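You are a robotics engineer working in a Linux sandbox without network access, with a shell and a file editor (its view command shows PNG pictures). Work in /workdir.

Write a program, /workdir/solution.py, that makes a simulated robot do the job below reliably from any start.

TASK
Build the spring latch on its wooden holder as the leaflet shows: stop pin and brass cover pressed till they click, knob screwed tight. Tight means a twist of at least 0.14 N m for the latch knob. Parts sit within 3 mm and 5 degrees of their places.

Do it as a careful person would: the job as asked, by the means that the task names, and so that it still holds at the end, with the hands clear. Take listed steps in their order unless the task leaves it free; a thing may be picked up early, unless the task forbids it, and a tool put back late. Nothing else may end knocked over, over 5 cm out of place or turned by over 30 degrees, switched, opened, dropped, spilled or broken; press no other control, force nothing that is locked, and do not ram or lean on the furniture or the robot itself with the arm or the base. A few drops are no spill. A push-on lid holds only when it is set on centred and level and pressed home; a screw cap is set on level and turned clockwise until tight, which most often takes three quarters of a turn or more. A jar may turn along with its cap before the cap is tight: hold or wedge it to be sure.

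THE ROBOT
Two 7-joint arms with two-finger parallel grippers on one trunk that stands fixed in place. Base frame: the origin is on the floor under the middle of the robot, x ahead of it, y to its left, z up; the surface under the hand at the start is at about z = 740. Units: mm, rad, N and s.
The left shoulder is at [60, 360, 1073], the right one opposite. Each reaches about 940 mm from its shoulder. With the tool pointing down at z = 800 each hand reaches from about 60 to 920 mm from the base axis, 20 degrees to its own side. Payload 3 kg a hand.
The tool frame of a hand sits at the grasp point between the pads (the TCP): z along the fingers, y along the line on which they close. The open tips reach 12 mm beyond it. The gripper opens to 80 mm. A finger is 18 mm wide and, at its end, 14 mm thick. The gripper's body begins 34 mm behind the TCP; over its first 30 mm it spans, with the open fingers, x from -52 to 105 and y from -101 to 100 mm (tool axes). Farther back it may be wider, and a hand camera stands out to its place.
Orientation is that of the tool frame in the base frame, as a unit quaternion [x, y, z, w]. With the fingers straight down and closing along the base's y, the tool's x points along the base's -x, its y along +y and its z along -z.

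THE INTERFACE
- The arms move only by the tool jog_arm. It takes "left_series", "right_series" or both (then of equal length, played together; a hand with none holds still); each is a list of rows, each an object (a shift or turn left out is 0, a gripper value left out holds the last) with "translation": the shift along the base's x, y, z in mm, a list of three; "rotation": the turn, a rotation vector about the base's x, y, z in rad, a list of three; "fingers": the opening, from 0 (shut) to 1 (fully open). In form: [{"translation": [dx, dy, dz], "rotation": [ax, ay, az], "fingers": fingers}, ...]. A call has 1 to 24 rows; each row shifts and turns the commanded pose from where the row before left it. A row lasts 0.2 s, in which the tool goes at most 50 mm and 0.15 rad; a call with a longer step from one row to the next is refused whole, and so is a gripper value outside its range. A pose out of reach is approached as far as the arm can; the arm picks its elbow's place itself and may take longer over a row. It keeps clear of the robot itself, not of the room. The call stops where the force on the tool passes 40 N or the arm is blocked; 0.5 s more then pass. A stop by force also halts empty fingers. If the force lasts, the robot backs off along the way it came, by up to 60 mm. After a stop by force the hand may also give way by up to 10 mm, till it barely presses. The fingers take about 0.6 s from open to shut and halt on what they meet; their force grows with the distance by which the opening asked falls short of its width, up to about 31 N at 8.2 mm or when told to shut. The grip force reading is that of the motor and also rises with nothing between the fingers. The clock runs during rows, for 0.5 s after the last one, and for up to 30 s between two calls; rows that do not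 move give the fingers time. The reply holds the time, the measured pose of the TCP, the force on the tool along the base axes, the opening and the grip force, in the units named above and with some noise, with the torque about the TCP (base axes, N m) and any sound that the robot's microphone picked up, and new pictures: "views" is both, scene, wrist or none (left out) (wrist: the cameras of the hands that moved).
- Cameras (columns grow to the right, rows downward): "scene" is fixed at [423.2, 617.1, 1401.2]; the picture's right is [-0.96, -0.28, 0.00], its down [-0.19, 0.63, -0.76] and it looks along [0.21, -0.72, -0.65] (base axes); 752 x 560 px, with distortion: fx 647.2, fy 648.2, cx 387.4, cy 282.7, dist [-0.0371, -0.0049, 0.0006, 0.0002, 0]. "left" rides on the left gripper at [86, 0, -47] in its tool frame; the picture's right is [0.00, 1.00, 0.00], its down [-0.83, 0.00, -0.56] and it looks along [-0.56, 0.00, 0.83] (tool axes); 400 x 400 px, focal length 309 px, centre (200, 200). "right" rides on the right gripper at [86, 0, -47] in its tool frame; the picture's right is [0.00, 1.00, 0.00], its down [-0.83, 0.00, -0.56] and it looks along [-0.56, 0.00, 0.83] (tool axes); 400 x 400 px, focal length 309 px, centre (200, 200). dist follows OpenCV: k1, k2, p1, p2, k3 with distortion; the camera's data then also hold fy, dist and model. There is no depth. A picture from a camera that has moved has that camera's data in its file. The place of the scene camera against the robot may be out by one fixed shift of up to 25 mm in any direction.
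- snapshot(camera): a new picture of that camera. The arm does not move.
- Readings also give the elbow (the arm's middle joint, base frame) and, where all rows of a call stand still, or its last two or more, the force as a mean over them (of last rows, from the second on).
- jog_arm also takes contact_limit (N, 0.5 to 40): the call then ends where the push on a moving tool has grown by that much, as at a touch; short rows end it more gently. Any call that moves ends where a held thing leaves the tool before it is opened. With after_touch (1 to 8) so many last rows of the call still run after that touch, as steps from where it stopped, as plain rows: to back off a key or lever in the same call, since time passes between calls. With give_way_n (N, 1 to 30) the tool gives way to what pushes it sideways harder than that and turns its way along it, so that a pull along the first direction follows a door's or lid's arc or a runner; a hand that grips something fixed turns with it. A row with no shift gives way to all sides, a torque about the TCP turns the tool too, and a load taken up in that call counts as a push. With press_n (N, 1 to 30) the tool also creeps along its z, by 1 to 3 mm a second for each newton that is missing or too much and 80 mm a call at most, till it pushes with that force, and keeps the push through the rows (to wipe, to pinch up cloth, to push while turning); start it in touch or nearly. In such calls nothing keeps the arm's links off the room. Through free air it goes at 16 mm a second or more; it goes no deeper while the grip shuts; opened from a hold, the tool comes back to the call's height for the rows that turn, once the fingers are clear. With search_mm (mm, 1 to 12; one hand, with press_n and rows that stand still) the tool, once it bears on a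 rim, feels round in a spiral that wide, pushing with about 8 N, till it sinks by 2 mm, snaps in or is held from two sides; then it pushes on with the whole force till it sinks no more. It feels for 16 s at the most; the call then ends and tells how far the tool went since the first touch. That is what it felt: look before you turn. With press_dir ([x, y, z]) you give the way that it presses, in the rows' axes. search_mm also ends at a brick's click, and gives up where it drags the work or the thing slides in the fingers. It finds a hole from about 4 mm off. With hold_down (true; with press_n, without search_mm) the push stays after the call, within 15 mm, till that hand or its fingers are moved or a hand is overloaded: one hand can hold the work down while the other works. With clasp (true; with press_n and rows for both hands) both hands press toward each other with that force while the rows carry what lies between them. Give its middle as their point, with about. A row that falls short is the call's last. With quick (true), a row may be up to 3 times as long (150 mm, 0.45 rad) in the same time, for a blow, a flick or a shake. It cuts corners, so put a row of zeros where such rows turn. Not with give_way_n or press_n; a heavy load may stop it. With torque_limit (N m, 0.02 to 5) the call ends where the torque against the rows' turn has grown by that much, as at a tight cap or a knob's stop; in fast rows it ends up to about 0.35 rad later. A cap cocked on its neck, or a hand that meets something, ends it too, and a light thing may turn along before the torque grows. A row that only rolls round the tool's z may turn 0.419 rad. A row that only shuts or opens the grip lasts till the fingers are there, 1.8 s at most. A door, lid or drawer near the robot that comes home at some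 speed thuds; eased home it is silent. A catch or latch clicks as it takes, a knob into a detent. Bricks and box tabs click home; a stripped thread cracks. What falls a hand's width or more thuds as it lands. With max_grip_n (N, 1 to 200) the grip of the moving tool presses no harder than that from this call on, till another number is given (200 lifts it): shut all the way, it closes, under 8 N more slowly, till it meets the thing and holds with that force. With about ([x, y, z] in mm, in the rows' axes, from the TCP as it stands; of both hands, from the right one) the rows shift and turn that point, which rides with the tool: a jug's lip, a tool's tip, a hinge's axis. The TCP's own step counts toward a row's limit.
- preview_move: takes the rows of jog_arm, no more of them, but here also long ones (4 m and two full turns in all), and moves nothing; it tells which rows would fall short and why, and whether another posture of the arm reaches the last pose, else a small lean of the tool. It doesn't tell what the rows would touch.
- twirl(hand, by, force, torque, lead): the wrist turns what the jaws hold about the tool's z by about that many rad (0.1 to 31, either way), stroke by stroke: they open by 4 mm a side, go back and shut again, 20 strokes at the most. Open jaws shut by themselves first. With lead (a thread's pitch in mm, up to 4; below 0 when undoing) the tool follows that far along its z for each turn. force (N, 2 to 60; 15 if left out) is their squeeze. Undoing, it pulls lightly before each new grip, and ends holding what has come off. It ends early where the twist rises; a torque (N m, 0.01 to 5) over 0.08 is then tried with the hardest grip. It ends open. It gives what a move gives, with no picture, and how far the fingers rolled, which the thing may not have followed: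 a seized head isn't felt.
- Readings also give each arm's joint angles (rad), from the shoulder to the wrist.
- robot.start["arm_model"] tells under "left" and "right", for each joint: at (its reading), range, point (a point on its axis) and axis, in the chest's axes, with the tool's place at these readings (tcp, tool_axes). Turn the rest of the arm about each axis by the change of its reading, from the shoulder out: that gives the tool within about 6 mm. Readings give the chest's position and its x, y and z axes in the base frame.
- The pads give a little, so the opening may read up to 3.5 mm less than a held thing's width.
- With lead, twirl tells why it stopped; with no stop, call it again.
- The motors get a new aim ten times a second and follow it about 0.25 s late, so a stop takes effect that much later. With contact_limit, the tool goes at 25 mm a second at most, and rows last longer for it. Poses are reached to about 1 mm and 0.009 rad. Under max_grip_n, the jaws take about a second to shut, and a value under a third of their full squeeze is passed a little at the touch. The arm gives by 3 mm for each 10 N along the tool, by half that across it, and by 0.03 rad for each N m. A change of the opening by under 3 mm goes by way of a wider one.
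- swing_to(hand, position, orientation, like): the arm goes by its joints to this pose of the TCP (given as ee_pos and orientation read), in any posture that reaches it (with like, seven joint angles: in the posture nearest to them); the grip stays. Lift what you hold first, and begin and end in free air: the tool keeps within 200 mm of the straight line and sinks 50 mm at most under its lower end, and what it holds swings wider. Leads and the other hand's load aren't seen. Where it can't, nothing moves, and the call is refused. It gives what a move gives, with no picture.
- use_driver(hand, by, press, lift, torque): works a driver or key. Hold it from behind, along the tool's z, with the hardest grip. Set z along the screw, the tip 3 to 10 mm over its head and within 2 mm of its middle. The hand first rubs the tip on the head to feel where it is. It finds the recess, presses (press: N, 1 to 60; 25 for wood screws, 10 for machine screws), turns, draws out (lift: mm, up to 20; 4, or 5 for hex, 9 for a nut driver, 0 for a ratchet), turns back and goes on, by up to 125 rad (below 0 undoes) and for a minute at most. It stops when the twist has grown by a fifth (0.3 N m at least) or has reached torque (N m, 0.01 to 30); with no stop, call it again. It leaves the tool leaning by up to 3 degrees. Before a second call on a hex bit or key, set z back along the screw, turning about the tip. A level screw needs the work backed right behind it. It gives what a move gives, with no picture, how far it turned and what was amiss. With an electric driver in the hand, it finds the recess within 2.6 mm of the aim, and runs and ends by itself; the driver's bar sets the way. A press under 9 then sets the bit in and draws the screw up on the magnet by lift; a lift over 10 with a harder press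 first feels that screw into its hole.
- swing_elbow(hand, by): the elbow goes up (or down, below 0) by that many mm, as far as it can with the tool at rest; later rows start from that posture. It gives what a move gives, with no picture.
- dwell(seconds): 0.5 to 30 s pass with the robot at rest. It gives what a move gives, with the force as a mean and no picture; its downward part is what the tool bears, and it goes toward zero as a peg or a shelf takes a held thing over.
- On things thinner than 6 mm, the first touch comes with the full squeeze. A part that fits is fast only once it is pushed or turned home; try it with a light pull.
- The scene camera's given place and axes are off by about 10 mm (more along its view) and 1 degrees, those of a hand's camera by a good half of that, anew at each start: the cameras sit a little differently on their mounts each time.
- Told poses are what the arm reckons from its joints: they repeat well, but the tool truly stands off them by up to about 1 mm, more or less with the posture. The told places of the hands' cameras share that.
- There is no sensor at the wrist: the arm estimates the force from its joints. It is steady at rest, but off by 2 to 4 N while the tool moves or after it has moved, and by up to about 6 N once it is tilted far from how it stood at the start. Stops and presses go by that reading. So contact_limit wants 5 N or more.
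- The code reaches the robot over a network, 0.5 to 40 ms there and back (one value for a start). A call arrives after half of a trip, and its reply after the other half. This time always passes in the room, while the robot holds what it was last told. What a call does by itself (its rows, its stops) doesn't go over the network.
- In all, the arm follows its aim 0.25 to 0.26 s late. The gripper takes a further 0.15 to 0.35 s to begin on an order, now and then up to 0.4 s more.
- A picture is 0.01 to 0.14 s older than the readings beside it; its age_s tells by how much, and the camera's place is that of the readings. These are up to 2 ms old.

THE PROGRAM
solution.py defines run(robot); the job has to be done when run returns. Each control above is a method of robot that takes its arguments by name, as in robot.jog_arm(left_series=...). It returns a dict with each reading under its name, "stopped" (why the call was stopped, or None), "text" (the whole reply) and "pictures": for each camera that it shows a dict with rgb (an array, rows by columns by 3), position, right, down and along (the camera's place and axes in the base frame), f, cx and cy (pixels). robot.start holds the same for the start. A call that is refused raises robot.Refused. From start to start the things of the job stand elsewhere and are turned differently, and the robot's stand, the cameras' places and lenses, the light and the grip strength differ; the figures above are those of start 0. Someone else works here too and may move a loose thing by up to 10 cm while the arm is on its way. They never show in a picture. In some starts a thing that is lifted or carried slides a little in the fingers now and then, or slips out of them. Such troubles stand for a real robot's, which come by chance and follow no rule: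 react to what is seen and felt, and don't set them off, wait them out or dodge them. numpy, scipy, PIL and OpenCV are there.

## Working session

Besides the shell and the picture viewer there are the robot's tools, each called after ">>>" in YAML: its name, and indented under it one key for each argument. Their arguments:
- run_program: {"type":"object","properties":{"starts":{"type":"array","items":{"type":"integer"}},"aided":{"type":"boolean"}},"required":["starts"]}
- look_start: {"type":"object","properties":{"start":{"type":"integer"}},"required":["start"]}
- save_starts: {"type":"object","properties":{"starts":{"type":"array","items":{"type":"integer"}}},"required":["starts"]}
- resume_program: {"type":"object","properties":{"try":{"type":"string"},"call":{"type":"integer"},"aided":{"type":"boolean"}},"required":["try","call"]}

Start 0 reads:
clock: 0.0
left_ee_pos: [597.7, 182.5, 1068.9]
left_orientation: [0.0, 1.0, 0.0, 0.0]
left_force: [0.0, 0.0, 0.0]
left_wrist_torque: [0.0, 0.0, 0.0]
left_width: 79.9
left_gripper_force: 0.0
left_joint angles: [0.215, 0.058, 0.106, 2.002, -0.007, 1.082, 0.325]
left_elbow: [155.8, 329.9, 1383.9]
right_ee_pos: [524.7, -242.9, 1074.3]
right_orientation: [0.0, 1.0, 0.0, 0.0]
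right_force: [0.0, 0.0, 0.0]
right_wrist_torque: [0.0, 0.0, 0.0]
right_width: 79.9
right_gripper_force: 0.2
right_joint angles: [0.122, -0.206, 0.119, 2.292, 0.028, 1.056, 0.225]
right_elbow: [74.0, -348.1, 1399.1]
chest position: [-0.1, 0.1, 1073.0]
chest axes: [[1.0, 0.0, 0.0], [0.0, 1.0, 0.0], [0.0, 0.0, 1.0]]
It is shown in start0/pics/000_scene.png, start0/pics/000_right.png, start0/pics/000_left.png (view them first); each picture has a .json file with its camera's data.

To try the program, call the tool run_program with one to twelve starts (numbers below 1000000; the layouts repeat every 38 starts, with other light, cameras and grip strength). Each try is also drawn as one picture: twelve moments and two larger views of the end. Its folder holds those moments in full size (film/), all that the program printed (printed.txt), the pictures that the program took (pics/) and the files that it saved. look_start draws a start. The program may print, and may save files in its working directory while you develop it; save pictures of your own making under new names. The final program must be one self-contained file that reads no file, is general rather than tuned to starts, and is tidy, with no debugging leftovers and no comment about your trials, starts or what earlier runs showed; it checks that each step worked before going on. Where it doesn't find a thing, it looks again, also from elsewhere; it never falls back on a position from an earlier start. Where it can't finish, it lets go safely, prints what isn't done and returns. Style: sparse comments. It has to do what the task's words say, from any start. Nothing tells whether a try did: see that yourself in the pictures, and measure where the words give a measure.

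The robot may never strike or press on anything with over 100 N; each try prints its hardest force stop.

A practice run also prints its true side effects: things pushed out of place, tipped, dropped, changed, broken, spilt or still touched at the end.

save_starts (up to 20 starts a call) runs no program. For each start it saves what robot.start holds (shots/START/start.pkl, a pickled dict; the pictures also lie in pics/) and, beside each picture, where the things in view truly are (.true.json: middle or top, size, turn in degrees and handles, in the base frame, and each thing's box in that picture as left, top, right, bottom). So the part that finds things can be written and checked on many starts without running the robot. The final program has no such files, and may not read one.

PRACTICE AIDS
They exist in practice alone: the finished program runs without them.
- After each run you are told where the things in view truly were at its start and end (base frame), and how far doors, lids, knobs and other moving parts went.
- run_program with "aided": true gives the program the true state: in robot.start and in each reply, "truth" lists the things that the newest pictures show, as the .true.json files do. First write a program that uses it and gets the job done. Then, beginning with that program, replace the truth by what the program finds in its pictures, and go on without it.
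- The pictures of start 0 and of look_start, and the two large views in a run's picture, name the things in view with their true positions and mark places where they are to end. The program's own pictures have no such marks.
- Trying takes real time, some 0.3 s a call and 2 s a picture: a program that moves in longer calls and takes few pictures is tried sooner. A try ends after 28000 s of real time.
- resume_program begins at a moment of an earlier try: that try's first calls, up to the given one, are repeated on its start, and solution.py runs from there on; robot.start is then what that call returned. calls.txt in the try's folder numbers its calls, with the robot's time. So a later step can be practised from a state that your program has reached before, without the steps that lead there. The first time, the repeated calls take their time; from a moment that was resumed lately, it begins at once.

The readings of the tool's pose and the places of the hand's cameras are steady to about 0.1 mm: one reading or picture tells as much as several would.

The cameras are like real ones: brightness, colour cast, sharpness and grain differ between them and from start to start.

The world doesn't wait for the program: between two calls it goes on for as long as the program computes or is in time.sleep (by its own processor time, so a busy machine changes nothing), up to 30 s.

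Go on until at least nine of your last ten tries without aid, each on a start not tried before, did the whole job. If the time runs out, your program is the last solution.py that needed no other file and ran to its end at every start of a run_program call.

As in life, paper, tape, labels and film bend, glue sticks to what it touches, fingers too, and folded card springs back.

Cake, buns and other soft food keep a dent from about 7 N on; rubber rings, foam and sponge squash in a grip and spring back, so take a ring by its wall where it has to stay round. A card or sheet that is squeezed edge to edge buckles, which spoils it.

```bash
cd /workdir; ls -laR . | head -50; for f in start0/pics/*.json; do echo $f; cat $f; echo; done; nproc; python3 -c "import numpy, scipy, cv2; print(numpy.__version__, scipy.__version__, cv2.__version__)"
```

```text
.:
total 16
drwxr-xr-x  4 agent agent 4096 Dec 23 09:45 .
drwxr-xr-x 22 root  root  4096 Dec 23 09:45 ..
drwxr-xr-x  2 agent agent 4096 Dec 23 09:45 pics
drwxr-xr-x  3 agent agent 4096 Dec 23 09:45 start0

./pics:
total 8
drwxr-xr-x 2 agent agent 4096 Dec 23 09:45 .
drwxr-xr-x 4 agent agent 4096 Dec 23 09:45 ..

./start0:
total 12
drwxr-xr-x 3 agent agent 4096 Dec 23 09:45 .
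drwxr-xr-x 4 agent agent 4096 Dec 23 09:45 ..
drwxr-xr-x 2 agent agent 4096 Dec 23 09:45 pics

./start0/pics:
total 968
drwxr-xr-x 2 agent agent   4096 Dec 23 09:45 .
drwxr-xr-x 3 agent agent   4096 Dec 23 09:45 ..
-rw-r--r-- 1 agent agent    193 Jan  1  1970 000_left.json
-rw-r--r-- 1 agent agent 224739 Jan  1  1970 000_left.png
-rw-r--r-- 1 agent agent    194 Jan  1  1970 000_right.json
-rw-r--r-- 1 agent agent 184398 Jan  1  1970 000_right.png
-rw-r--r-- 1 agent agent    275 Jan  1  1970 000_scene.json
-rw-r--r-- 1 agent agent 554547 Jan  1  1970 000_scene.png
start0/pics/000_left.json
{"position": [512.0, 182.7, 1116.5], "right": [-0.0005, 1.0, -0.0005], "down": [0.8265, 0.0006, 0.563], "along": [0.563, -0.0001, -0.8265], "f": 309.4, "cx": 200.0, "cy": 200.0, "age_s": 0.018}
start0/pics/000_right.json
{"position": [438.7, -243.6, 1121.6], "right": [-0.0006, 1.0, -0.0005], "down": [0.8264, 0.0007, 0.563], "along": [0.563, -0.0002, -0.8264], "f": 309.4, "cx": 200.0, "cy": 200.0, "age_s": 0.025}
start0/pics/000_scene.json
{"position": [423.2, 617.1, 1401.2], "right": [-0.9589, -0.2837, 0.0], "down": [-0.1858, 0.628, -0.7557], "along": [0.2144, -0.7247, -0.6549], "f": 647.2, "cx": 387.4, "cy": 282.7, "fy": 648.2, "dist": [-0.0371, -0.0049, 0.0006, 0.0002, 0], "model": "radial", "age_s": 0.063}
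2
2.3.5 1.16.1 4.12.0
```

View /workdir/start0/pics/000_scene.png

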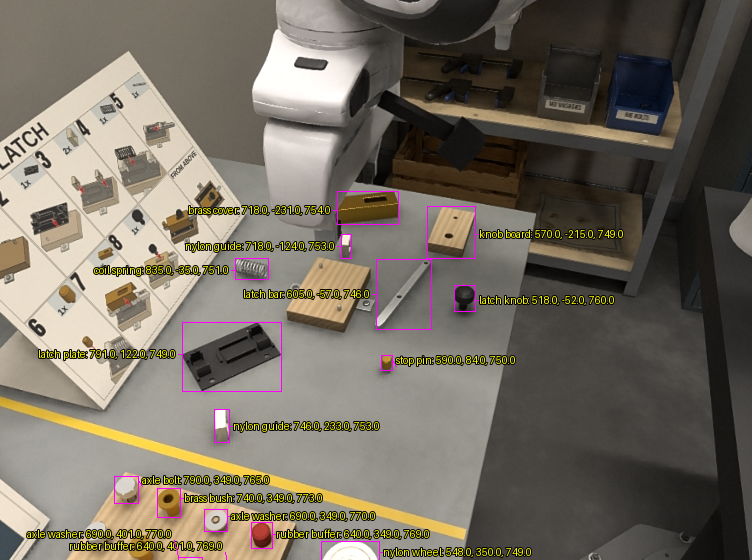

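View /workdir/start0/pics/000_right.png

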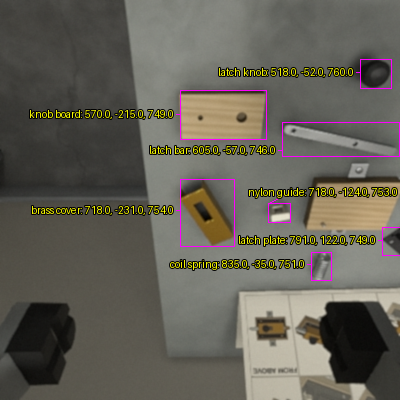

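View /workdir/start0/pics/000_left.png

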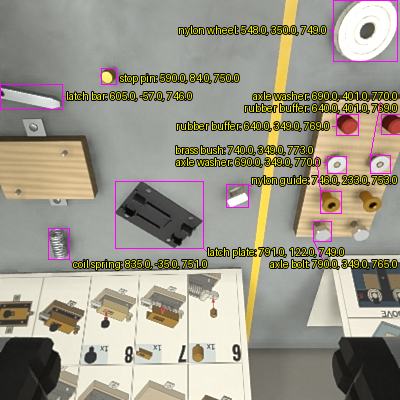

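>>> save_starts:
  starts: [0,1,2,3,4,5,6,7,8,9,10,11,12,13,14,15,16,17,18,19]

```text
shots/0: start.pkl, pics/000_scene.true.json, pics/000_right.true.json, pics/000_left.true.json
shots/1: start.pkl, pics/000_scene.true.json, pics/000_right.true.json, pics/000_left.true.json
shots/2: start.pkl, pics/000_scene.true.json, pics/000_right.true.json, pics/000_left.true.json
shots/3: start.pkl, pics/000_scene.true.json, pics/000_right.true.json, pics/000_left.true.json
shots/4: start.pkl, pics/000_scene.true.json, pics/000_right.true.json, pics/000_left.true.json
shots/5: start.pkl, pics/000_scene.true.json, pics/000_right.true.json, pics/000_left.true.json
shots/6: start.pkl, pics/000_scene.true.json, pics/000_right.true.json, pics/000_left.true.json
shots/7: start.pkl, pics/000_scene.true.json, pics/000_right.true.json, pics/000_left.true.json
shots/8: start.pkl, pics/000_scene.true.json, pics/000_right.true.json, pics/000_left.true.json
shots/9: start.pkl, pics/000_scene.true.json, pics/000_right.true.json, pics/000_left.true.json
shots/10: start.pkl, pics/000_scene.true.json, pics/000_right.true.json, pics/000_left.true.json
shots/11: start.pkl, pics/000_scene.true.json, pics/000_right.true.json, pics/000_left.true.json
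shots/12: start.pkl, pics/000_scene.true.json, pics/000_right.true.json, pics/000_left.true.json
shots/13: start.pkl, pics/000_scene.true.json, pics/000_right.true.json, pics/000_left.true.json
shots/14: start.pkl, pics/000_scene.true.json, pics/000_right.true.json, pics/000_left.true.json
shots/15: start.pkl, pics/000_scene.true.json, pics/000_right.true.json, pics/000_left.true.json
shots/16: start.pkl, pics/000_scene.true.json, pics/000_right.true.json, pics/000_left.true.json
shots/17: start.pkl, pics/000_scene.true.json, pics/000_right.true.json, pics/000_left.true.json
shots/18: start.pkl, pics/000_scene.true.json, pics/000_right.true.json, pics/000_left.true.json
shots/19: start.pkl, pics/000_scene.true.json, pics/000_right.true.json, pics/000_left.true.json
```

>>> look_start:
  start: 1

```text
clock: 0.0
left_ee_pos: [573.3, 321.2, 1001.9]
left_orientation: [0.0, 1.0, 0.0, 0.0]
left_force: [0.0, 0.0, 0.0]
left_wrist_torque: [0.0, 0.0, 0.0]
left_width: 79.9
left_gripper_force: 0.0
left_joint angles: [0.058, -0.012, 0.019, 2.274, 0.0, 0.88, 0.075]
left_elbow: [138.0, 354.1, 1389.9]
right_ee_pos: [626.7, -157.3, 1001.7]
right_orientation: [0.0, 1.0, 0.0, 0.0]
right_force: [0.0, 0.0, 0.0]
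right_wrist_torque: [0.0, 0.0, 0.0]
right_width: 79.9
right_gripper_force: 0.0
right_joint angles: [0.267, 0.23, 0.082, 1.953, -0.023, 0.958, 0.36]
right_elbow: [205.0, -312.8, 1362.0]
chest position: [0.0, -0.1, 1072.9]
chest axes: [[1.0, 0.0, 0.0], [0.0, 1.0, 0.0], [0.0, 0.0, 1.0]]
pictures: runs/002_start1/pics/000_scene.png, runs/002_start1/pics/000_right.png, runs/002_start1/pics/000_left.png
```

>>> save_starts:
  starts: [20,21,22,23,24,25,26,27,28,29,30,31,32,33,34,35,36,37]

```text
shots/20: start.pkl, pics/000_scene.true.json, pics/000_right.true.json, pics/000_left.true.json
shots/21: start.pkl, pics/000_scene.true.json, pics/000_right.true.json, pics/000_left.true.json
shots/22: start.pkl, pics/000_scene.true.json, pics/000_right.true.json, pics/000_left.true.json
shots/23: start.pkl, pics/000_scene.true.json, pics/000_right.true.json, pics/000_left.true.json
shots/24: start.pkl, pics/000_scene.true.json, pics/000_right.true.json, pics/000_left.true.json
shots/25: start.pkl, pics/000_scene.true.json, pics/000_right.true.json, pics/000_left.true.json
shots/26: start.pkl, pics/000_scene.true.json, pics/000_right.true.json, pics/000_left.true.json
shots/27: start.pkl, pics/000_scene.true.json, pics/000_right.true.json, pics/000_left.true.json
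shots/28: start.pkl, pics/000_scene.true.json, pics/000_right.true.json, pics/000_left.true.json
shots/29: start.pkl, pics/000_scene.true.json, pics/000_right.true.json, pics/000_left.true.json
shots/30: start.pkl, pics/000_scene.true.json, pics/000_right.true.json, pics/000_left.true.json
shots/31: start.pkl, pics/000_scene.true.json, pics/000_right.true.json, pics/000_left.true.json
shots/32: start.pkl, pics/000_scene.true.json, pics/000_right.true.json, pics/000_left.true.json
shots/33: start.pkl, pics/000_scene.true.json, pics/000_right.true.json, pics/000_left.true.json
shots/34: start.pkl, pics/000_scene.true.json, pics/000_right.true.json, pics/000_left.true.json
shots/35: start.pkl, pics/000_scene.true.json, pics/000_right.true.json, pics/000_left.true.json
shots/36: start.pkl, pics/000_scene.true.json, pics/000_right.true.json, pics/000_left.true.json
shots/37: start.pkl, pics/000_scene.true.json, pics/000_right.true.json, pics/000_left.true.json
```

```bash
cd /workdir; ls shots/0 shots/0/pics; cat shots/0/pics/000_scene.true.json; echo; python3 -c "
import pickle
d=pickle.load(open('shots/0/start.pkl','rb'))
for k,v in d.items():
    if k=='pictures':
        for c,p in v.items(): print(c,{a:(b if a!='rgb' else b.shape) for a,b in p.items()})
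    else: print(k,repr(v))
"
```

```text
shots/0:
pics
start.pkl

shots/0/pics:
000_left.json
000_left.png
000_left.true.json
000_right.json
000_right.png
000_right.true.json
000_scene.json
000_scene.png
000_scene.true.json
{"time_s": 0.0, "things": [{"name": "latch plate", "centre": [791.0, 122.0, 749.0], "size": [110.0, 70.0, 19.0], "yaw": 50.0, "tilt": 0, "foot_top_z": [740.0, 759.0], "box": [182, 322, 281, 391]}, {"name": "nylon guide", "centre": [746.0, 233.0, 753.0], "size": [12.0, 26.0, 26.0], "yaw": -151.0, "tilt": 0, "foot_top_z": [740.0, 766.0], "box": [214, 409, 229, 442]}, {"name": "nylon guide", "centre": [718.0, -124.0, 753.0], "size": [12.0, 26.0, 26.0], "yaw": 13.0, "tilt": 0, "foot_top_z": [740.0, 766.0], "box": [341, 234, 351, 258]}, {"name": "coil spring", "centre": [835.0, -35.0, 751.0], "size": [46.0, 22.0, 22.0], "yaw": 177.0, "tilt": 0, "foot_top_z": [740.0, 762.0], "box": [235, 258, 268, 279]}, {"name": "latch bar", "centre": [605.0, -57.0, 746.0], "size": [160.0, 12.0, 12.0], "yaw": 77.0, "tilt": 0, "foot_top_z": [740.0, 752.0], "box": [376, 259, 431, 329]}, {"name": "brass cover", "centre": [718.0, -231.0, 754.0], "size": [100.0, 38.0, 28.0], "yaw": -152.0, "tilt": 0, "foot_top_z": [740.0, 768.0], "box": [337, 191, 398, 224]}, {"name": "latch knob", "centre": [518.0, -52.0, 760.0], "size": [28.0, 28.0, 40.0], "yaw": 59.0, "tilt": 0, "foot_top_z": [740.0, 780.0], "box": [454, 285, 475, 311]}, {"name": "stop pin", "centre": [590.0, 84.0, 750.0], "size": [14.0, 14.0, 20.0], "yaw": -145.0, "tilt": 0, "foot_top_z": [740.0, 760.0], "box": [381, 355, 392, 370]}, {"name": "knob board", "centre": [570.0, -215.0, 749.0], "size": [100.0, 56.0, 18.0], "yaw": -90.0, "tilt": 0, "foot_top_z": [740.0, 758.0], "box": [427, 206, 475, 258]}, {"name": "rubber buffer",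 "centre": [640.0, 349.0, 769.0], "size": [18.0, 18.0, 19.0], "yaw": -90.0, "tilt": 0, "foot_top_z": [760.0, 779.0], "box": [251, 522, 272, 548]}, {"name": "axle washer", "centre": [690.0, 349.0, 770.0], "size": [22.0, 22.0, 2.0], "yaw": -90.0, "tilt": 0, "foot_top_z": [769.0, 771.0], "box": [204, 509, 227, 531]}, {"name": "nylon wheel", "centre": [548.0, 350.0, 749.0], "size": [56.0, 56.0, 18.0], "yaw": -90.0, "tilt": 0, "foot_top_z": [740.0, 758.0], "box": [321, 541, 379, 579]}, {"name": "brass bush", "centre": [740.0, 349.0, 773.0], "size": [22.0, 22.0, 27.0], "yaw": -90.0, "tilt": 0, "foot_top_z": [760.0, 787.0], "box": [157, 488, 180, 517]}, {"name": "rubber buffer", "centre": [640.0, 401.0, 769.0], "size": [18.0, 18.0, 19.0], "yaw": -90.0, "tilt": 0, "foot_top_z": [760.0, 779.0], "box": [229, 572, 247, 579]}, {"name": "axle washer", "centre": [690.0, 401.0, 770.0], "size": [22.0, 22.0, 2.0], "yaw": -90.0, "tilt": 0, "foot_top_z": [769.0, 771.0], "box": [178, 557, 202, 578]}, {"name": "axle bolt", "centre": [790.0, 349.0, 765.0], "size": [22.0, 19.0, 42.0], "yaw": -70.0, "tilt": 0, "foot_top_z": [744.0, 786.0], "box": [114, 476, 138, 503]}]}
stopped None
text 'clock: 0.0\nleft_ee_pos: [597.7, 182.5, 1068.9]\nleft_orientation: [0.0, 1.0, 0.0, 0.0]\nleft_force: [0.0, 0.0, 0.0]\nleft_wrist_torque: [0.0, 0.0, 0.0]\nleft_width: 79.9\nleft_gripper_force: 0.0\nleft_joint angles: [0.215, 0.058, 0.106, 2.002, -0.007, 1.082, 0.325]\nleft_elbow: [155.8, 329.9, 1383.9]\nright_ee_pos: [524.7, -242.9, 1074.3]\nright_orientation: [0.0, 1.0, 0.0, 0.0]\nright_force: [0.0, 0.0, 0.0]\nright_wrist_torque: [0.0, 0.0, 0.0]\nright_width: 79.9\nright_gripper_force: 0.2\nright_joint angles: [0.122, -0.206, 0.119, 2.292, 0.028, 1.056, 0.225]\nright_elbow: [74.0, -348.1, 1399.1]\nchest position: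 [-0.1, 0.1, 1073.0]\nchest axes: [[1.0, 0.0, 0.0], [0.0, 1.0, 0.0], [0.0, 0.0, 1.0]]'
clock 0.0
left_ee_pos [597.7, 182.5, 1068.9]
left_orientation [0.0, 1.0, 0.0, 0.0]
left_force [0.0, 0.0, 0.0]
left_wrist_torque [0.0, 0.0, 0.0]
left_width 79.9
left_gripper_force 0.0
left_joint angles [0.215, 0.058, 0.106, 2.002, -0.007, 1.082, 0.325]
left_elbow [155.8, 329.9, 1383.9]
right_ee_pos [524.7, -242.9, 1074.3]
right_orientation [0.0, 1.0, 0.0, 0.0]
right_force [0.0, 0.0, 0.0]
right_wrist_torque [0.0, 0.0, 0.0]
right_width 79.9
right_gripper_force 0.2
right_joint angles [0.122, -0.206, 0.119, 2.292, 0.028, 1.056, 0.225]
right_elbow [74.0, -348.1, 1399.1]
chest position [-0.1, 0.1, 1073.0]
chest axes [[1.0, 0.0, 0.0], [0.0, 1.0, 0.0], [0.0, 0.0, 1.0]]
scene {'position': array([ 423.2,  617.1, 1401.2]), 'right': array([-0.9589, -0.2837,  0.    ]), 'down': array([-0.1858,  0.628 , -0.7557]), 'along': array([ 0.2144, -0.7247, -0.6549]), 'f': 647.2, 'cx': 387.4, 'cy': 282.7, 'fy': 648.2, 'dist': array([-0.0371, -0.0049,  0.0006,  0.0002,  0.    ]), 'model': 'radial', 'age_s': 0.063, 'rgb': (560, 752, 3)}
right {'position': array([ 438.7, -243.6, 1121.6]), 'right': array([-6.e-04,  1.e+00, -5.e-04]), 'down': array([8.264e-01, 7.000e-04, 5.630e-01]), 'along': array([ 5.630e-01, -2.000e-04, -8.264e-01]), 'f': 309.4, 'cx': 200.0, 'cy': 200.0, 'age_s': 0.025, 'rgb': (400, 400, 3)}
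left {'position': array([ 512. ,  182.7, 1116.5]), 'right': array([-5.e-04,  1.e+00, -5.e-04]), 'down': array([8.265e-01, 6.000e-04, 5.630e-01]), 'along': array([ 5.630e-01, -1.000e-04, -8.265e-01]), 'f': 309.4, 'cx': 200.0, 'cy': 200.0, 'age_s': 0.018, 'rgb': (400, 400, 3)}
arm_model {'left': {'at': [0.21502, 0.05829, 0.10577, 2.00189, -0.00698, 1.0821, 0.32376], 'range': [[-2.86234, 2.86234], [-1.72788, 1.72788], [-2.86234, 2.86234], [0.10472, 3.03687], [-2.86234, 2.86234], [-0.57596, 3.12414], [-3.64774, 2.07694]], 'point': [[60.0, 360.0, 0.0], [60.0, 360.0, 0.0], [78.0, 356.1, 315.5], [156.2, 330.1, 310.7], [514.4, 210.5, 203.1], [514.4, 210.5, 203.1], [597.8, 182.5, 96.1]], 'axis': [[0.0, 0.0, -1.0], [0.2133, 0.977, 0.0], [-0.0569, 0.0124, -0.9983], [0.3151, 0.9491, -0.0062], [-0.8369, 0.2809, 0.4698], [0.3182, 0.948, 0.0], [0.0002, -0.0001, 1.0]], 'slides': [False, False, False, False, False, False, False], 'tcp': [597.8, 182.5, -3.9], 'tool_axes': [[-1.0, 0.0, 0.0002], [0.0, 1.0, 0.0001], [-0.0002, 0.0001, -1.0]]}, 'right': {'at': [0.12252, -0.20595, 0.11903, 2.29127, 0.02793, 1.0554, 0.22532], 'range': [[-2.86234, 2.86234], [-1.72788, 1.72788], [-2.86234, 2.86234], [0.10472, 3.03687], [-2.86234, 2.86234], [-0.57596, 3.12414], [-3.64774, 2.07694]], 'point': [[60.0, -360.0, 0.0], [60.0, -360.0, 0.0], [-4.1, -367.9, 309.3], [74.3, -348.4, 326.1], [439.0, -262.4, 208.4], [439.0, -262.4, 208.4], [524.7, -242.7, 101.4]], 'axis': [[0.0, 0.0, 1.0], [-0.1222, 0.9925, 0.0], [-0.2029, -0.025, 0.9789], [-0.2368, 0.9713, -0.0243], [0.8479, 0.1944, -0.4933], [-0.2235, 0.9747, 0.0], [-0.0004, -0.0001, -1.0]], 'slides': [False, False, False, False, False, False, False], 'tcp': [524.7, -242.7, 1.4], 'tool_axes': [[-1.0, -0.0001, 0.0004], [-0.0001, 1.0, -0.0001], [-0.0004, -0.0001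, -1.0]]}}
```

View /workdir/runs/002_start1/pics/000_scene.png

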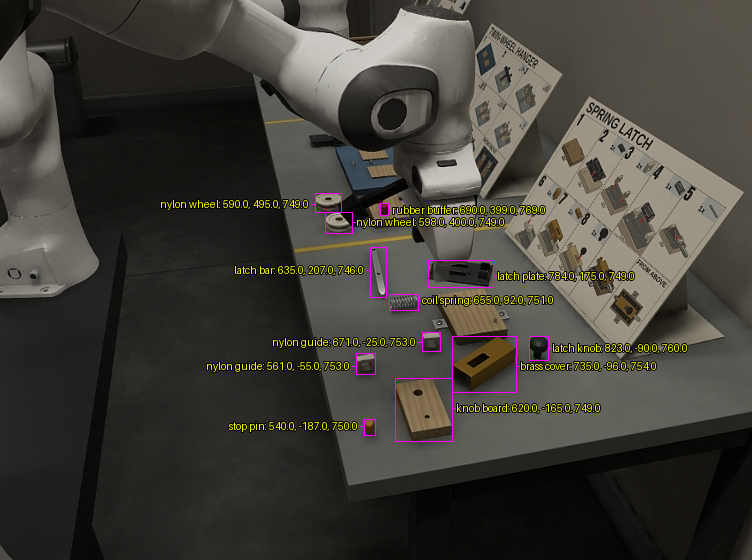

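```bash
cd /workdir; mkdir -p dev; cat > dev/lay.py <<'E'
import json,pickle,numpy as np,cv2
names=['latch plate','nylon guide','coil spring','latch bar','brass cover','latch knob','stop pin','knob board']
for s in range(38):
    d=pickle.load(open(f'shots/{s}/start.pkl','rb'))
    th={}
    for c in ['scene','left','right']:
        for t in json.load(open(f'shots/{s}/pics/000_{c}.true.json'))['things']:
            th[(t['name'],tuple(t['centre']))]=t
    print(s,'scene',d['scene']['position'],'L',d['left_ee_pos'],'R',d['right_ee_pos'],d['chest position'])
    for n in names:
        for k,t in th.items():
            if k[0]==n: print('    ',n,t['centre'],t['size'],t['yaw'],t['tilt'],t['foot_top_z'])
    print('   other',sorted(set(k[0] for k in th if k[0] not in names)))
E
python3 dev/lay.py > dev/lay.txt; head -80 dev/lay.txt; grep scene dev/lay.txt; grep other dev/lay.txt | sort | uniq -c
python3 - <<'E'
import cv2,numpy as np
for k in range(4):
    ims=[cv2.resize(cv2.imread(f'/workdir/shots/{s}/pics/000_scene.png'),(501,373),interpolation=cv2.INTER_AREA) if s<38 else np.zeros((373,501,3),np.uint8) for s in range(k*12,k*12+12)]
    cv2.imwrite(f'/workdir/dev/m{k}.png',np.vstack([np.hstack(ims[i*4:i*4+4]) for i in range(3)]))
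E
```

```text
Traceback (most recent call last):
  File "/workdir/dev/lay.py", line 9, in <module>
    print(s,'scene',d['scene']['position'],'L',d['left_ee_pos'],'R',d['right_ee_pos'],d['chest position'])
                    ~^^^^^^^^^
KeyError: 'scene'
```

View /workdir/dev/m0.png

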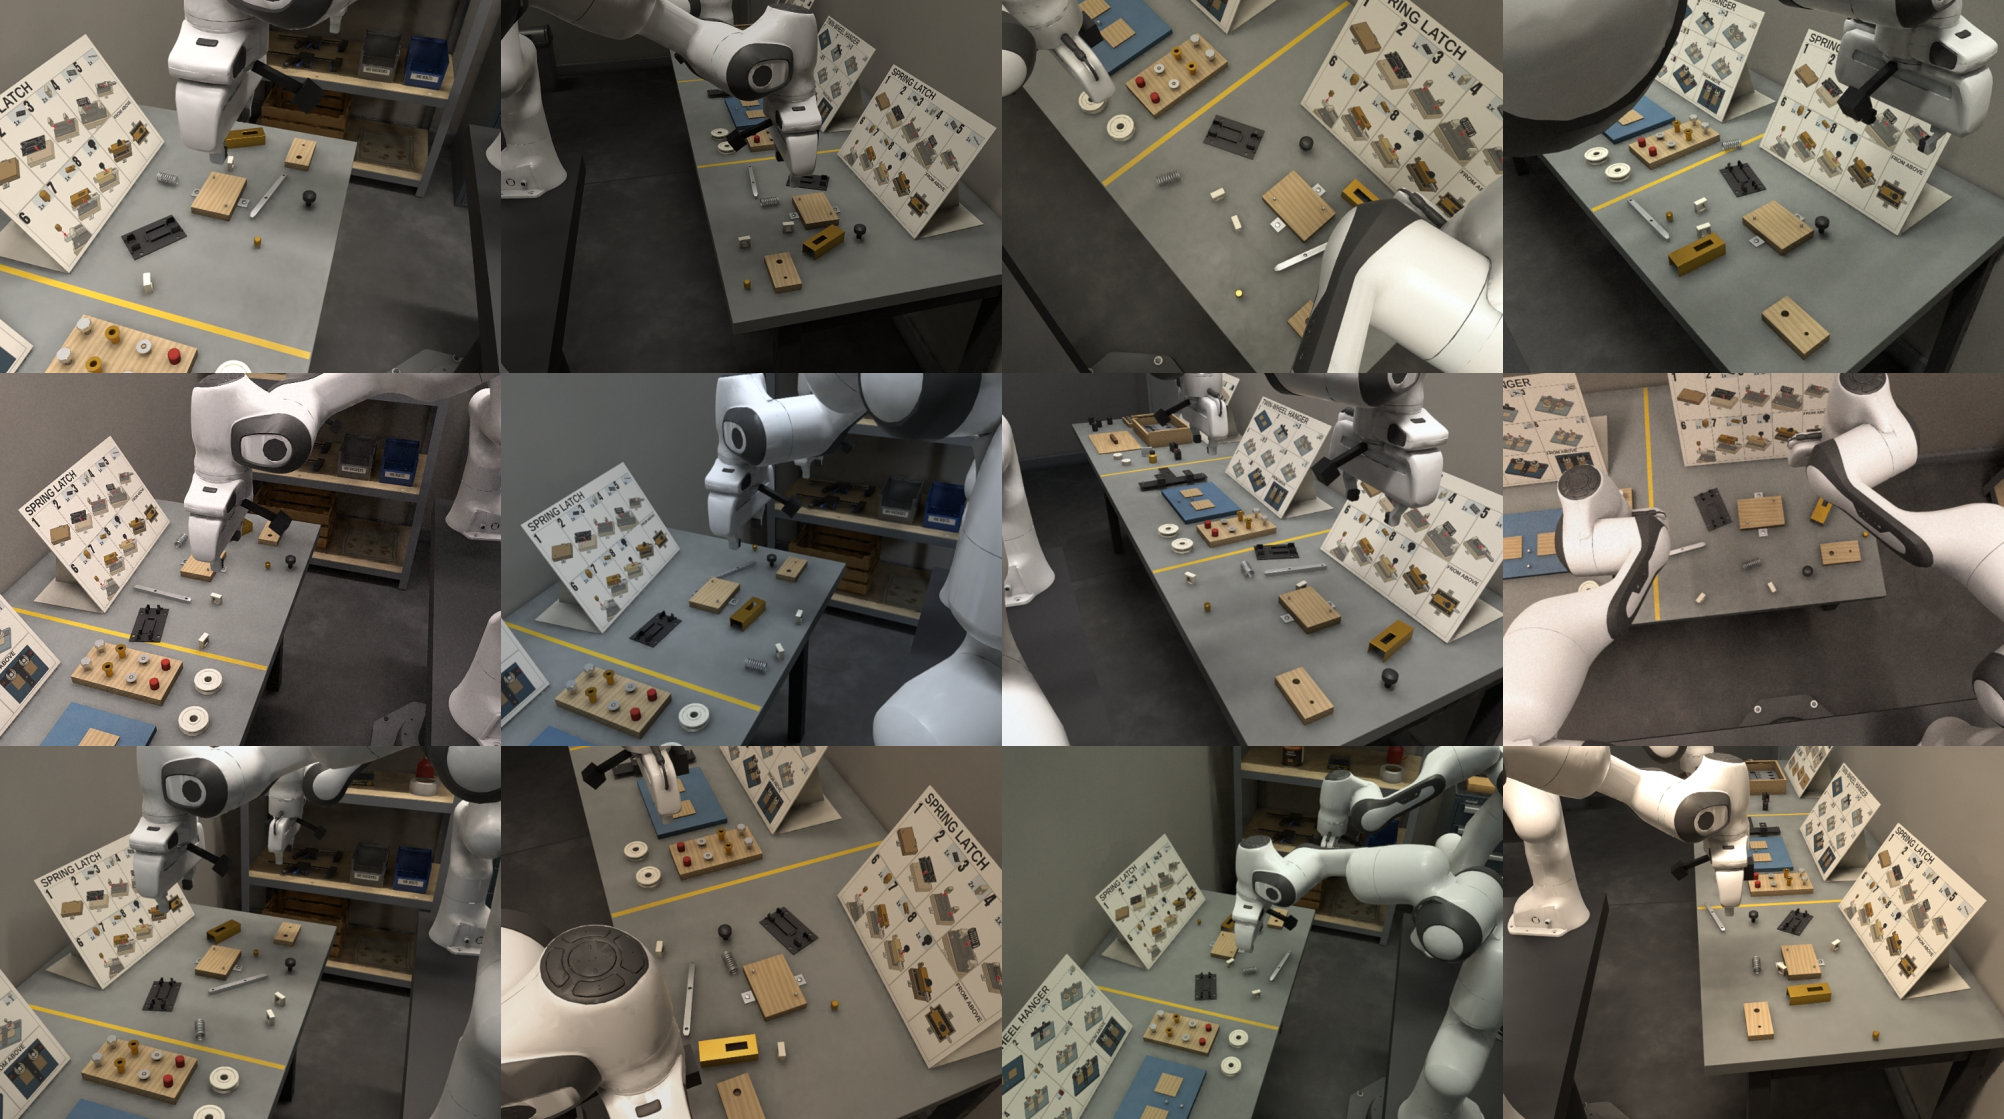

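```bash
cd /workdir; sed -i "s/d\['scene'\]\['position'\]/d['pictures']['scene']['position']/" dev/lay.py; python3 dev/lay.py > dev/lay.txt; head -45 dev/lay.txt; grep scene dev/lay.txt; grep other dev/lay.txt | sort | uniq -c; for n in "latch plate" "nylon guide" "coil spring" "latch bar" "brass cover" "latch knob" "stop pin" "knob board"; do grep "$n" dev/lay.txt | python3 -c "
import sys,re,numpy as np
a=np.array([[float(x) for x in re.findall(r'-?\d+\.?\d*',l)] for l in sys.stdin]); print('$n',len(a),a.min(0),a.max(0))"; done
```

```text
0 scene [ 423.2  617.1 1401.2] L [597.7, 182.5, 1068.9] R [524.7, -242.9, 1074.3] [-0.1, 0.1, 1073.0]
     latch plate [791.0, 122.0, 749.0] [110.0, 70.0, 19.0] 50.0 0 [740.0, 759.0]
     nylon guide [746.0, 233.0, 753.0] [12.0, 26.0, 26.0] -151.0 0 [740.0, 766.0]
     nylon guide [718.0, -124.0, 753.0] [12.0, 26.0, 26.0] 13.0 0 [740.0, 766.0]
     coil spring [835.0, -35.0, 751.0] [46.0, 22.0, 22.0] 177.0 0 [740.0, 762.0]
     latch bar [605.0, -57.0, 746.0] [160.0, 12.0, 12.0] 77.0 0 [740.0, 752.0]
     brass cover [718.0, -231.0, 754.0] [100.0, 38.0, 28.0] -152.0 0 [740.0, 768.0]
     latch knob [518.0, -52.0, 760.0] [28.0, 28.0, 40.0] 59.0 0 [740.0, 780.0]
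     stop pin [590.0, 84.0, 750.0] [14.0, 14.0, 20.0] -145.0 0 [740.0, 760.0]
     knob board [570.0, -215.0, 749.0] [100.0, 56.0, 18.0] -90.0 0 [740.0, 758.0]
   other ['axle bolt', 'axle washer', 'brass bush', 'nylon wheel', 'rubber buffer']
1 scene [ 405.4 -897.6 1471.7] L [573.3, 321.2, 1001.9] R [626.7, -157.3, 1001.7] [0.0, -0.1, 1072.9]
     latch plate [784.0, 175.0, 749.0] [110.0, 70.0, 19.0] -27.0 0 [740.0, 759.0]
     nylon guide [671.0, -25.0, 753.0] [12.0, 26.0, 26.0] 85.0 0 [740.0, 766.0]
     nylon guide [561.0, -55.0, 753.0] [12.0, 26.0, 26.0] -88.0 0 [740.0, 766.0]
     coil spring [655.0, 92.0, 751.0] [46.0, 22.0, 22.0] 180.0 0 [740.0, 762.0]
     latch bar [635.0, 207.0, 746.0] [160.0, 12.0, 12.0] -96.0 0 [740.0, 752.0]
     brass cover [735.0, -96.0, 754.0] [100.0, 38.0, 28.0] -151.0 0 [740.0, 768.0]
     latch knob [823.0, -90.0, 760.0] [28.0, 28.0, 40.0] -79.0 0 [740.0, 780.0]
     stop pin [540.0, -187.0, 750.0] [14.0, 14.0, 20.0] 12.0 0 [740.0, 760.0]
     knob board [620.0, -165.0, 749.0] [100.0, 56.0, 18.0] -90.0 0 [740.0, 758.0]
   other ['axle washer', 'brass bush', 'nylon wheel', 'rubber buffer']
2 scene [ 390.2 -170.4 1649.5] L [475.8, 353.9, 1018.6] R [637.3, -219.9, 1034.9] [0.1, -0.1, 1073.0]
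     latch plate [662.0, 231.0, 749.0] [110.0, 70.0, 19.0] -63.0 0 [740.0, 759.0]
     nylon guide [542.0, 81.0, 753.0] [12.0, 26.0, 26.0] -19.0 0 [740.0, 766.0]
     nylon guide [553.0, 149.0, 753.0] [12.0, 26.0, 26.0] 76.0 0 [740.0, 766.0]
     coil spring [502.0, 244.0, 751.0] [46.0, 22.0, 22.0] -20.0 0 [740.0, 762.0]
     latch bar [614.0, -54.0, 746.0] [160.0, 12.0, 12.0] 163.0 0 [740.0, 752.0]
     brass cover [755.0, -56.0, 754.0] [100.0, 38.0, 28.0] 93.0 0 [740.0, 768.0]
     latch knob [751.0, 112.0, 760.0] [28.0, 28.0, 40.0] -63.0 0 [740.0, 780.0]
     stop pin [460.0, -22.0, 750.0] [14.0, 14.0, 20.0] -117.0 0 [740.0, 760.0]
     knob board [520.0, -165.0, 749.0] [100.0, 56.0, 18.0] -90.0 0 [740.0, 758.0]
   other ['axle washer', 'brass bush', 'nylon wheel', 'rubber buffer']
3 scene [ 178.4 -544.6 1419.4] L [489.8, 270.0, 1063.7] R [650.2, -245.7, 1078.8] [0.2, -0.0, 1073.1]
     latch plate [706.0, 158.0, 749.0] [110.0, 70.0, 19.0] -106.0 0 [740.0, 759.0]
     nylon guide [574.0, 128.0, 753.0] [12.0, 26.0, 26.0] 89.0 0 [740.0, 766.0]
     nylon guide [535.0, 61.0, 753.0] [12.0, 26.0, 26.0] 79.0 0 [740.0, 766.0]
     coil spring [766.0, 277.0, 751.0] [46.0, 22.0, 22.0] 160.0 0 [740.0, 762.0]
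     latch bar [472.0, 172.0, 746.0] [160.0, 12.0, 12.0] -90.0 0 [740.0, 752.0]
     brass cover [489.0, 15.0, 754.0] [100.0, 38.0, 28.0] -4.0 0 [740.0, 768.0]
     latch knob [715.0, -82.0, 760.0] [28.0, 28.0, 40.0] -170.0 0 [740.0, 780.0]
     stop pin [507.0, 142.0, 750.0] [14.0, 14.0, 20.0] 46.0 0 [740.0, 760.0]
     knob board [520.0, -215.0, 749.0] [100.0, 56.0, 18.0] -90.0 0 [740.0, 758.0]
   other ['axle washer', 'brass bush', 'nylon wheel', 'rubber buffer']
4 scene [ 314.7 1047.4 1548.1] L [564.6, 403.6, 1052.2] R [562.5, -148.7, 1010.3] [0.0, 0.0, 1073.0]
0 scene [ 423.2  617.1 1401.2] L [597.7, 182.5, 1068.9] R [524.7, -242.9, 1074.3] [-0.1, 0.1, 1073.0]
1 scene [ 405.4 -897.6 1471.7] L [573.3, 321.2, 1001.9] R [626.7, -157.3, 1001.7] [0.0, -0.1, 1072.9]
2 scene [ 390.2 -170.4 1649.5] L [475.8, 353.9, 1018.6] R [637.3, -219.9, 1034.9] [0.1, -0.1, 1073.0]
3 scene [ 178.4 -544.6 1419.4] L [489.8, 270.0, 1063.7] R [650.2, -245.7, 1078.8] [0.2, -0.0, 1073.1]
4 scene [ 314.7 1047.4 1548.1] L [564.6, 403.6, 1052.2] R [562.5, -148.7, 1010.3] [0.0, 0.0, 1073.0]
5 scene [ 107.   775.1 1478.3] L [483.9, 36.5, 1038.1] R [507.1, -423.5, 1010.0] [-0.1, -0.2, 1073.2]
6 scene [ 166.3 -619.1 1338. ] L [502.2, 302.6, 1031.2] R [593.7, -169.7, 1060.1] [-0.1, -0.0, 1072.9]
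7 scene [ 229.4   73.2 2022.2] L [588.3, 330.8, 996.7] R [665.6, -120.4, 1086.3] [0.1, 0.1, 1072.9]
8 scene [ 240.5  947.7 1485.9] L [618.6, 246.0, 1080.9] R [544.6, -240.3, 985.2] [0.1, 0.1, 1073.0]
9 scene [ 544.7 -575.3 1547.3] L [636.7, 119.7, 1047.2] R [509.4, -351.0, 991.8] [-0.0, -0.0, 1072.9]
10 scene [ 310.5 1065.4 1939.1] L [577.7, 154.0, 1076.8] R [452.5, -252.5, 1077.5] [0.1, -0.1, 1073.0]
11 scene [ 463.6 -876.4 1562.5] L [469.7, 416.9, 1039.9] R [512.9, -23.2, 1021.9] [0.1, -0.1, 1072.8]
12 scene [ 596.6 -645.3 1441.2] L [601.7, 224.5, 1031.1] R [543.0, -251.1, 1061.2] [0.0, 0.0, 1073.1]
13 scene [  94.9 -739.4 1652.3] L [598.1, 177.9, 990.2] R [571.9, -233.2, 1012.1] [-0.0, 0.1, 1073.0]
14 scene [ 411.3 -856.5 1547.6] L [461.0, 247.7, 1062.1] R [497.1, -153.0, 1089.0] [-0.0, 0.0, 1073.0]
15 scene [ 403.     5.2 1725.4] L [586.0, 272.1, 1023.2] R [550.2, -200.0, 1029.6] [0.1, 0.1, 1073.1]
16 scene [ 552.5 -477.8 1443.6] L [494.1, 229.2, 1003.4] R [526.4, -101.1, 1088.1] [-0.1, 0.1, 1073.0]
17 scene [ 338.2 -673.7 1477.2] L [522.5, 174.6, 1091.9] R [442.1, -265.0, 1061.6] [-0.1, 0.1, 1072.9]
18 scene [ 258.  -107.9 1648.2] L [554.2, 216.8, 1048.5] R [557.9, -269.8, 1073.3] [0.1, 0.1, 1073.3]
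19 scene [ -70.2 -876.4 1531.2] L [578.4, 148.1, 991.5] R [553.7, -326.4, 1041.4] [0.1, -0.1, 1073.0]
20 scene [ 187.    -4.7 2039.8] L [561.4, 182.2, 1089.4] R [513.5, -247.0, 1056.7] [-0.1, -0.1, 1072.8]
21 scene [ 455.9 -823.8 1319.8] L [406.8, 55.8, 1069.3] R [510.1, -341.3, 1014.9] [-0.1, 0.0, 1073.2]
22 scene [ 499.7  560.6 1481.7] L [460.1, 324.8, 1085.2] R [625.6, -129.4, 1005.5] [-0.1, -0.0, 1072.8]
23 scene [ 500.1 -562.5 1389.7] L [467.2, 323.0, 1049.7] R [558.2, -116.0, 1021.8] [0.1, -0.2, 1073.2]
24 scene [  68.1 -586.3 1324.7] L [539.6, 169.0, 990.2] R [594.4, -323.6, 1051.6] [0.0, 0.0, 1072.9]
25 scene [  232.3 -1037.   1485. ] L [483.8, 200.4, 1040.9] R [621.5, -260.6, 1052.3] [-0.1, 0.1, 1072.9]
26 scene [  62.4 -875.2 1621.1] L [479.0, 78.7, 987.0] R [507.8, -292.6, 1063.0] [0.0, 0.0, 1072.9]
27 scene [ 481.9  369.4 1540.1] L [497.6, 214.7, 1028.6] R [620.8, -293.2, 997.2] [-0.1, 0.1, 1072.8]
28 scene [ 164.1 -661.5 1299.5] L [522.4, 219.0, 989.7] R [593.1, -327.0, 1028.1] [0.0, -0.2, 1072.8]
29 scene [ 589.3  716.8 1355.6] L [590.9, 319.2, 1026.5] R [566.1, -243.2, 1060.5] [-0.1, 0.0, 1073.2]
30 scene [ 300.1 -548.5 1337.3] L [491.8, 291.8, 1011.8] R [564.9, -131.2, 1078.9] [-0.1, 0.1, 1073.1]
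31 scene [ 298.9  683.9 1815.5] L [481.2, 226.2, 1024.3] R [548.7, -214.6, 1020.5] [-0.0, -0.0, 1072.8]
32 scene [ 157.1 -771.8 1674.7] L [571.4, 219.0, 1021.1] R [568.1, -181.4, 1035.4] [0.1, 0.0, 1072.9]
33 scene [ 474.8    2.3 1753.6] L [534.5, 322.4, 1036.6] R [517.2, -218.9, 1088.8] [-0.1, 0.0, 1073.0]
34 scene [ 516.8 1063.3 1612.4] L [503.0, 352.6, 996.9] R [478.3, -82.4, 997.8] [0.1, -0.0, 1073.0]
35 scene [ 452.7    5.5 1668.4] L [601.8, 258.6, 1004.2] R [540.7, -173.5, 1070.7] [0.0, 0.0, 1073.0]
36 scene [ 368.2 -621.7 1387. ] L [494.5, 219.9, 1076.2] R [519.8, -199.3, 1034.8] [0.1, 0.0, 1072.9]
37 scene [ 568.7  561.8 1352.3] L [553.0, 240.9, 1054.1] R [617.2, -262.2, 1021.3] [-0.1, -0.1, 1073.0]
     11    other ['axle board', 'axle washer', 'brass bush', 'nylon wheel', 'rubber buffer']
      2    other ['axle bolt', 'axle washer', 'brass bush', 'nylon wheel', 'rubber buffer']
      2    other ['axle bolt', 'axle washer', 'brass bush', 'rubber buffer']
      1    other ['axle washer', 'brass bush', 'leaflet', 'nylon wheel', 'rubber buffer']
     20    other ['axle washer', 'brass bush', 'nylon wheel', 'rubber buffer']
      1    other ['axle washer', 'nylon wheel', 'rubber buffer']
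      1    other ['nylon wheel']
latch plate 38 [ 512.  -40.  749.  110.   70.   19. -177.    0.  740.  759.] [845. 327. 749. 110.  70.  19. 176.   0. 740. 759.]
nylon guide 75 [ 391. -250.  753.   12.   26.   26. -178.    0.  740.  766.] [877. 351. 753.  12.  26.  26. 178.   0. 740. 766.]
coil spring 38 [ 451. -268.  751.   46.   22.   22. -180.    0.  740.  762.] [877. 277. 751.  46.  22.  22. 180.   0. 740. 762.]
latch bar 38 [ 407. -354.  746.  160.   12.   12. -176.    0.  740.  752.] [822. 339. 746. 160.  12.  12. 176.   0. 740. 752.]
brass cover 37 [ 489. -314.  754.  100.   38.   28. -172.    0.  740.  768.] [892. 134. 754. 100.  38.  28. 151.   0. 740. 768.]
latch knob 38 [ 470. -328.  751.   28.   28.   40. -170.    0.  728.  774.] [838. 280. 760.  28.  28.  40. 176.  66. 740. 780.]
stop pin 38 [ 386. -385.  747.   14.   14.   20. -173.    0.  737.  755.] [895. 142. 750.  14.  14.  20. 165.  90. 740. 763.]
knob board 36 [ 470. -315.  749.  100.   56.   18.  -90.    0.  740.  758.] [ 620. -115.  749.  100.   56.   18.  -90.    0.  740.  758.]
```

```bash
cd /workdir; awk '/scene/{s=$1} /^     /{ if ($0 !~ / 0 \[740/) print s, $0}' dev/lay.txt; grep -h leaflet -l shots/*/pics/*.true.json; python3 - <<'E'
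import json,glob
for f in glob.glob('/workdir/shots/*/pics/*.true.json'):
    for t in json.load(open(f))['things']:
        if t['name']=='leaflet' or set(t)-{'name','centre','size','yaw','tilt','foot_top_z','box'}: print(f,t)
E
grep "knob board" dev/lay.txt | sort | uniq -c
```

```text
18      stop pin [542.0, -73.0, 747.0] [14.0, 14.0, 20.0] 66.0 90 [738.0, 755.0]
21      stop pin [843.0, -154.0, 747.0] [14.0, 14.0, 20.0] 53.0 90 [738.0, 755.0]
25      latch knob [546.0, -127.0, 751.0] [28.0, 28.0, 40.0] 153.0 66 [728.0, 774.0]
31      stop pin [768.0, 96.0, 750.0] [14.0, 14.0, 20.0] 18.0 26 [737.0, 763.0]
shots/22/pics/000_left.true.json
shots/22/pics/000_right.true.json
shots/22/pics/000_scene.true.json
/workdir/shots/22/pics/000_scene.true.json {'name': 'leaflet', 'centre': [991.0, -26.0, 873.0], 'size': [420.0, 193.0, 265.0], 'yaw': -93.0, 'tilt': 0, 'foot_top_z': [740.0, 1005.0], 'box': [-4, -2, 271, 399]}
/workdir/shots/22/pics/000_right.true.json {'name': 'leaflet', 'centre': [991.0, -26.0, 873.0], 'size': [420.0, 193.0, 265.0], 'yaw': -93.0, 'tilt': 0, 'foot_top_z': [740.0, 1005.0], 'box': [110, 277, 400, 400]}
/workdir/shots/22/pics/000_left.true.json {'name': 'leaflet', 'centre': [991.0, -26.0, 873.0], 'size': [420.0, 193.0, 265.0], 'yaw': -93.0, 'tilt': 0, 'foot_top_z': [740.0, 1005.0], 'box': [0, 308, 136, 400]}
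      1      knob board [470.0, -215.0, 749.0] [100.0, 56.0, 18.0] -90.0 0 [740.0, 758.0]
      1      knob board [520.0, -165.0, 749.0] [100.0, 56.0, 18.0] -90.0 0 [740.0, 758.0]
      2      knob board [520.0, -215.0, 749.0] [100.0, 56.0, 18.0] -90.0 0 [740.0, 758.0]
      4      knob board [520.0, -265.0, 749.0] [100.0, 56.0, 18.0] -90.0 0 [740.0, 758.0]
      3      knob board [520.0, -315.0, 749.0] [100.0, 56.0, 18.0] -90.0 0 [740.0, 758.0]
      3      knob board [570.0, -115.0, 749.0] [100.0, 56.0, 18.0] -90.0 0 [740.0, 758.0]
      4      knob board [570.0, -165.0, 749.0] [100.0, 56.0, 18.0] -90.0 0 [740.0, 758.0]
      3      knob board [570.0, -215.0, 749.0] [100.0, 56.0, 18.0] -90.0 0 [740.0, 758.0]
      1      knob board [570.0, -265.0, 749.0] [100.0, 56.0, 18.0] -90.0 0 [740.0, 758.0]
      2      knob board [570.0, -315.0, 749.0] [100.0, 56.0, 18.0] -90.0 0 [740.0, 758.0]
      1      knob board [620.0, -115.0, 749.0] [100.0, 56.0, 18.0] -90.0 0 [740.0, 758.0]
      4      knob board [620.0, -165.0, 749.0] [100.0, 56.0, 18.0] -90.0 0 [740.0, 758.0]
      4      knob board [620.0, -265.0, 749.0] [100.0, 56.0, 18.0] -90.0 0 [740.0, 758.0]
      3      knob board [620.0, -315.0, 749.0] [100.0, 56.0, 18.0] -90.0 0 [740.0, 758.0]
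```

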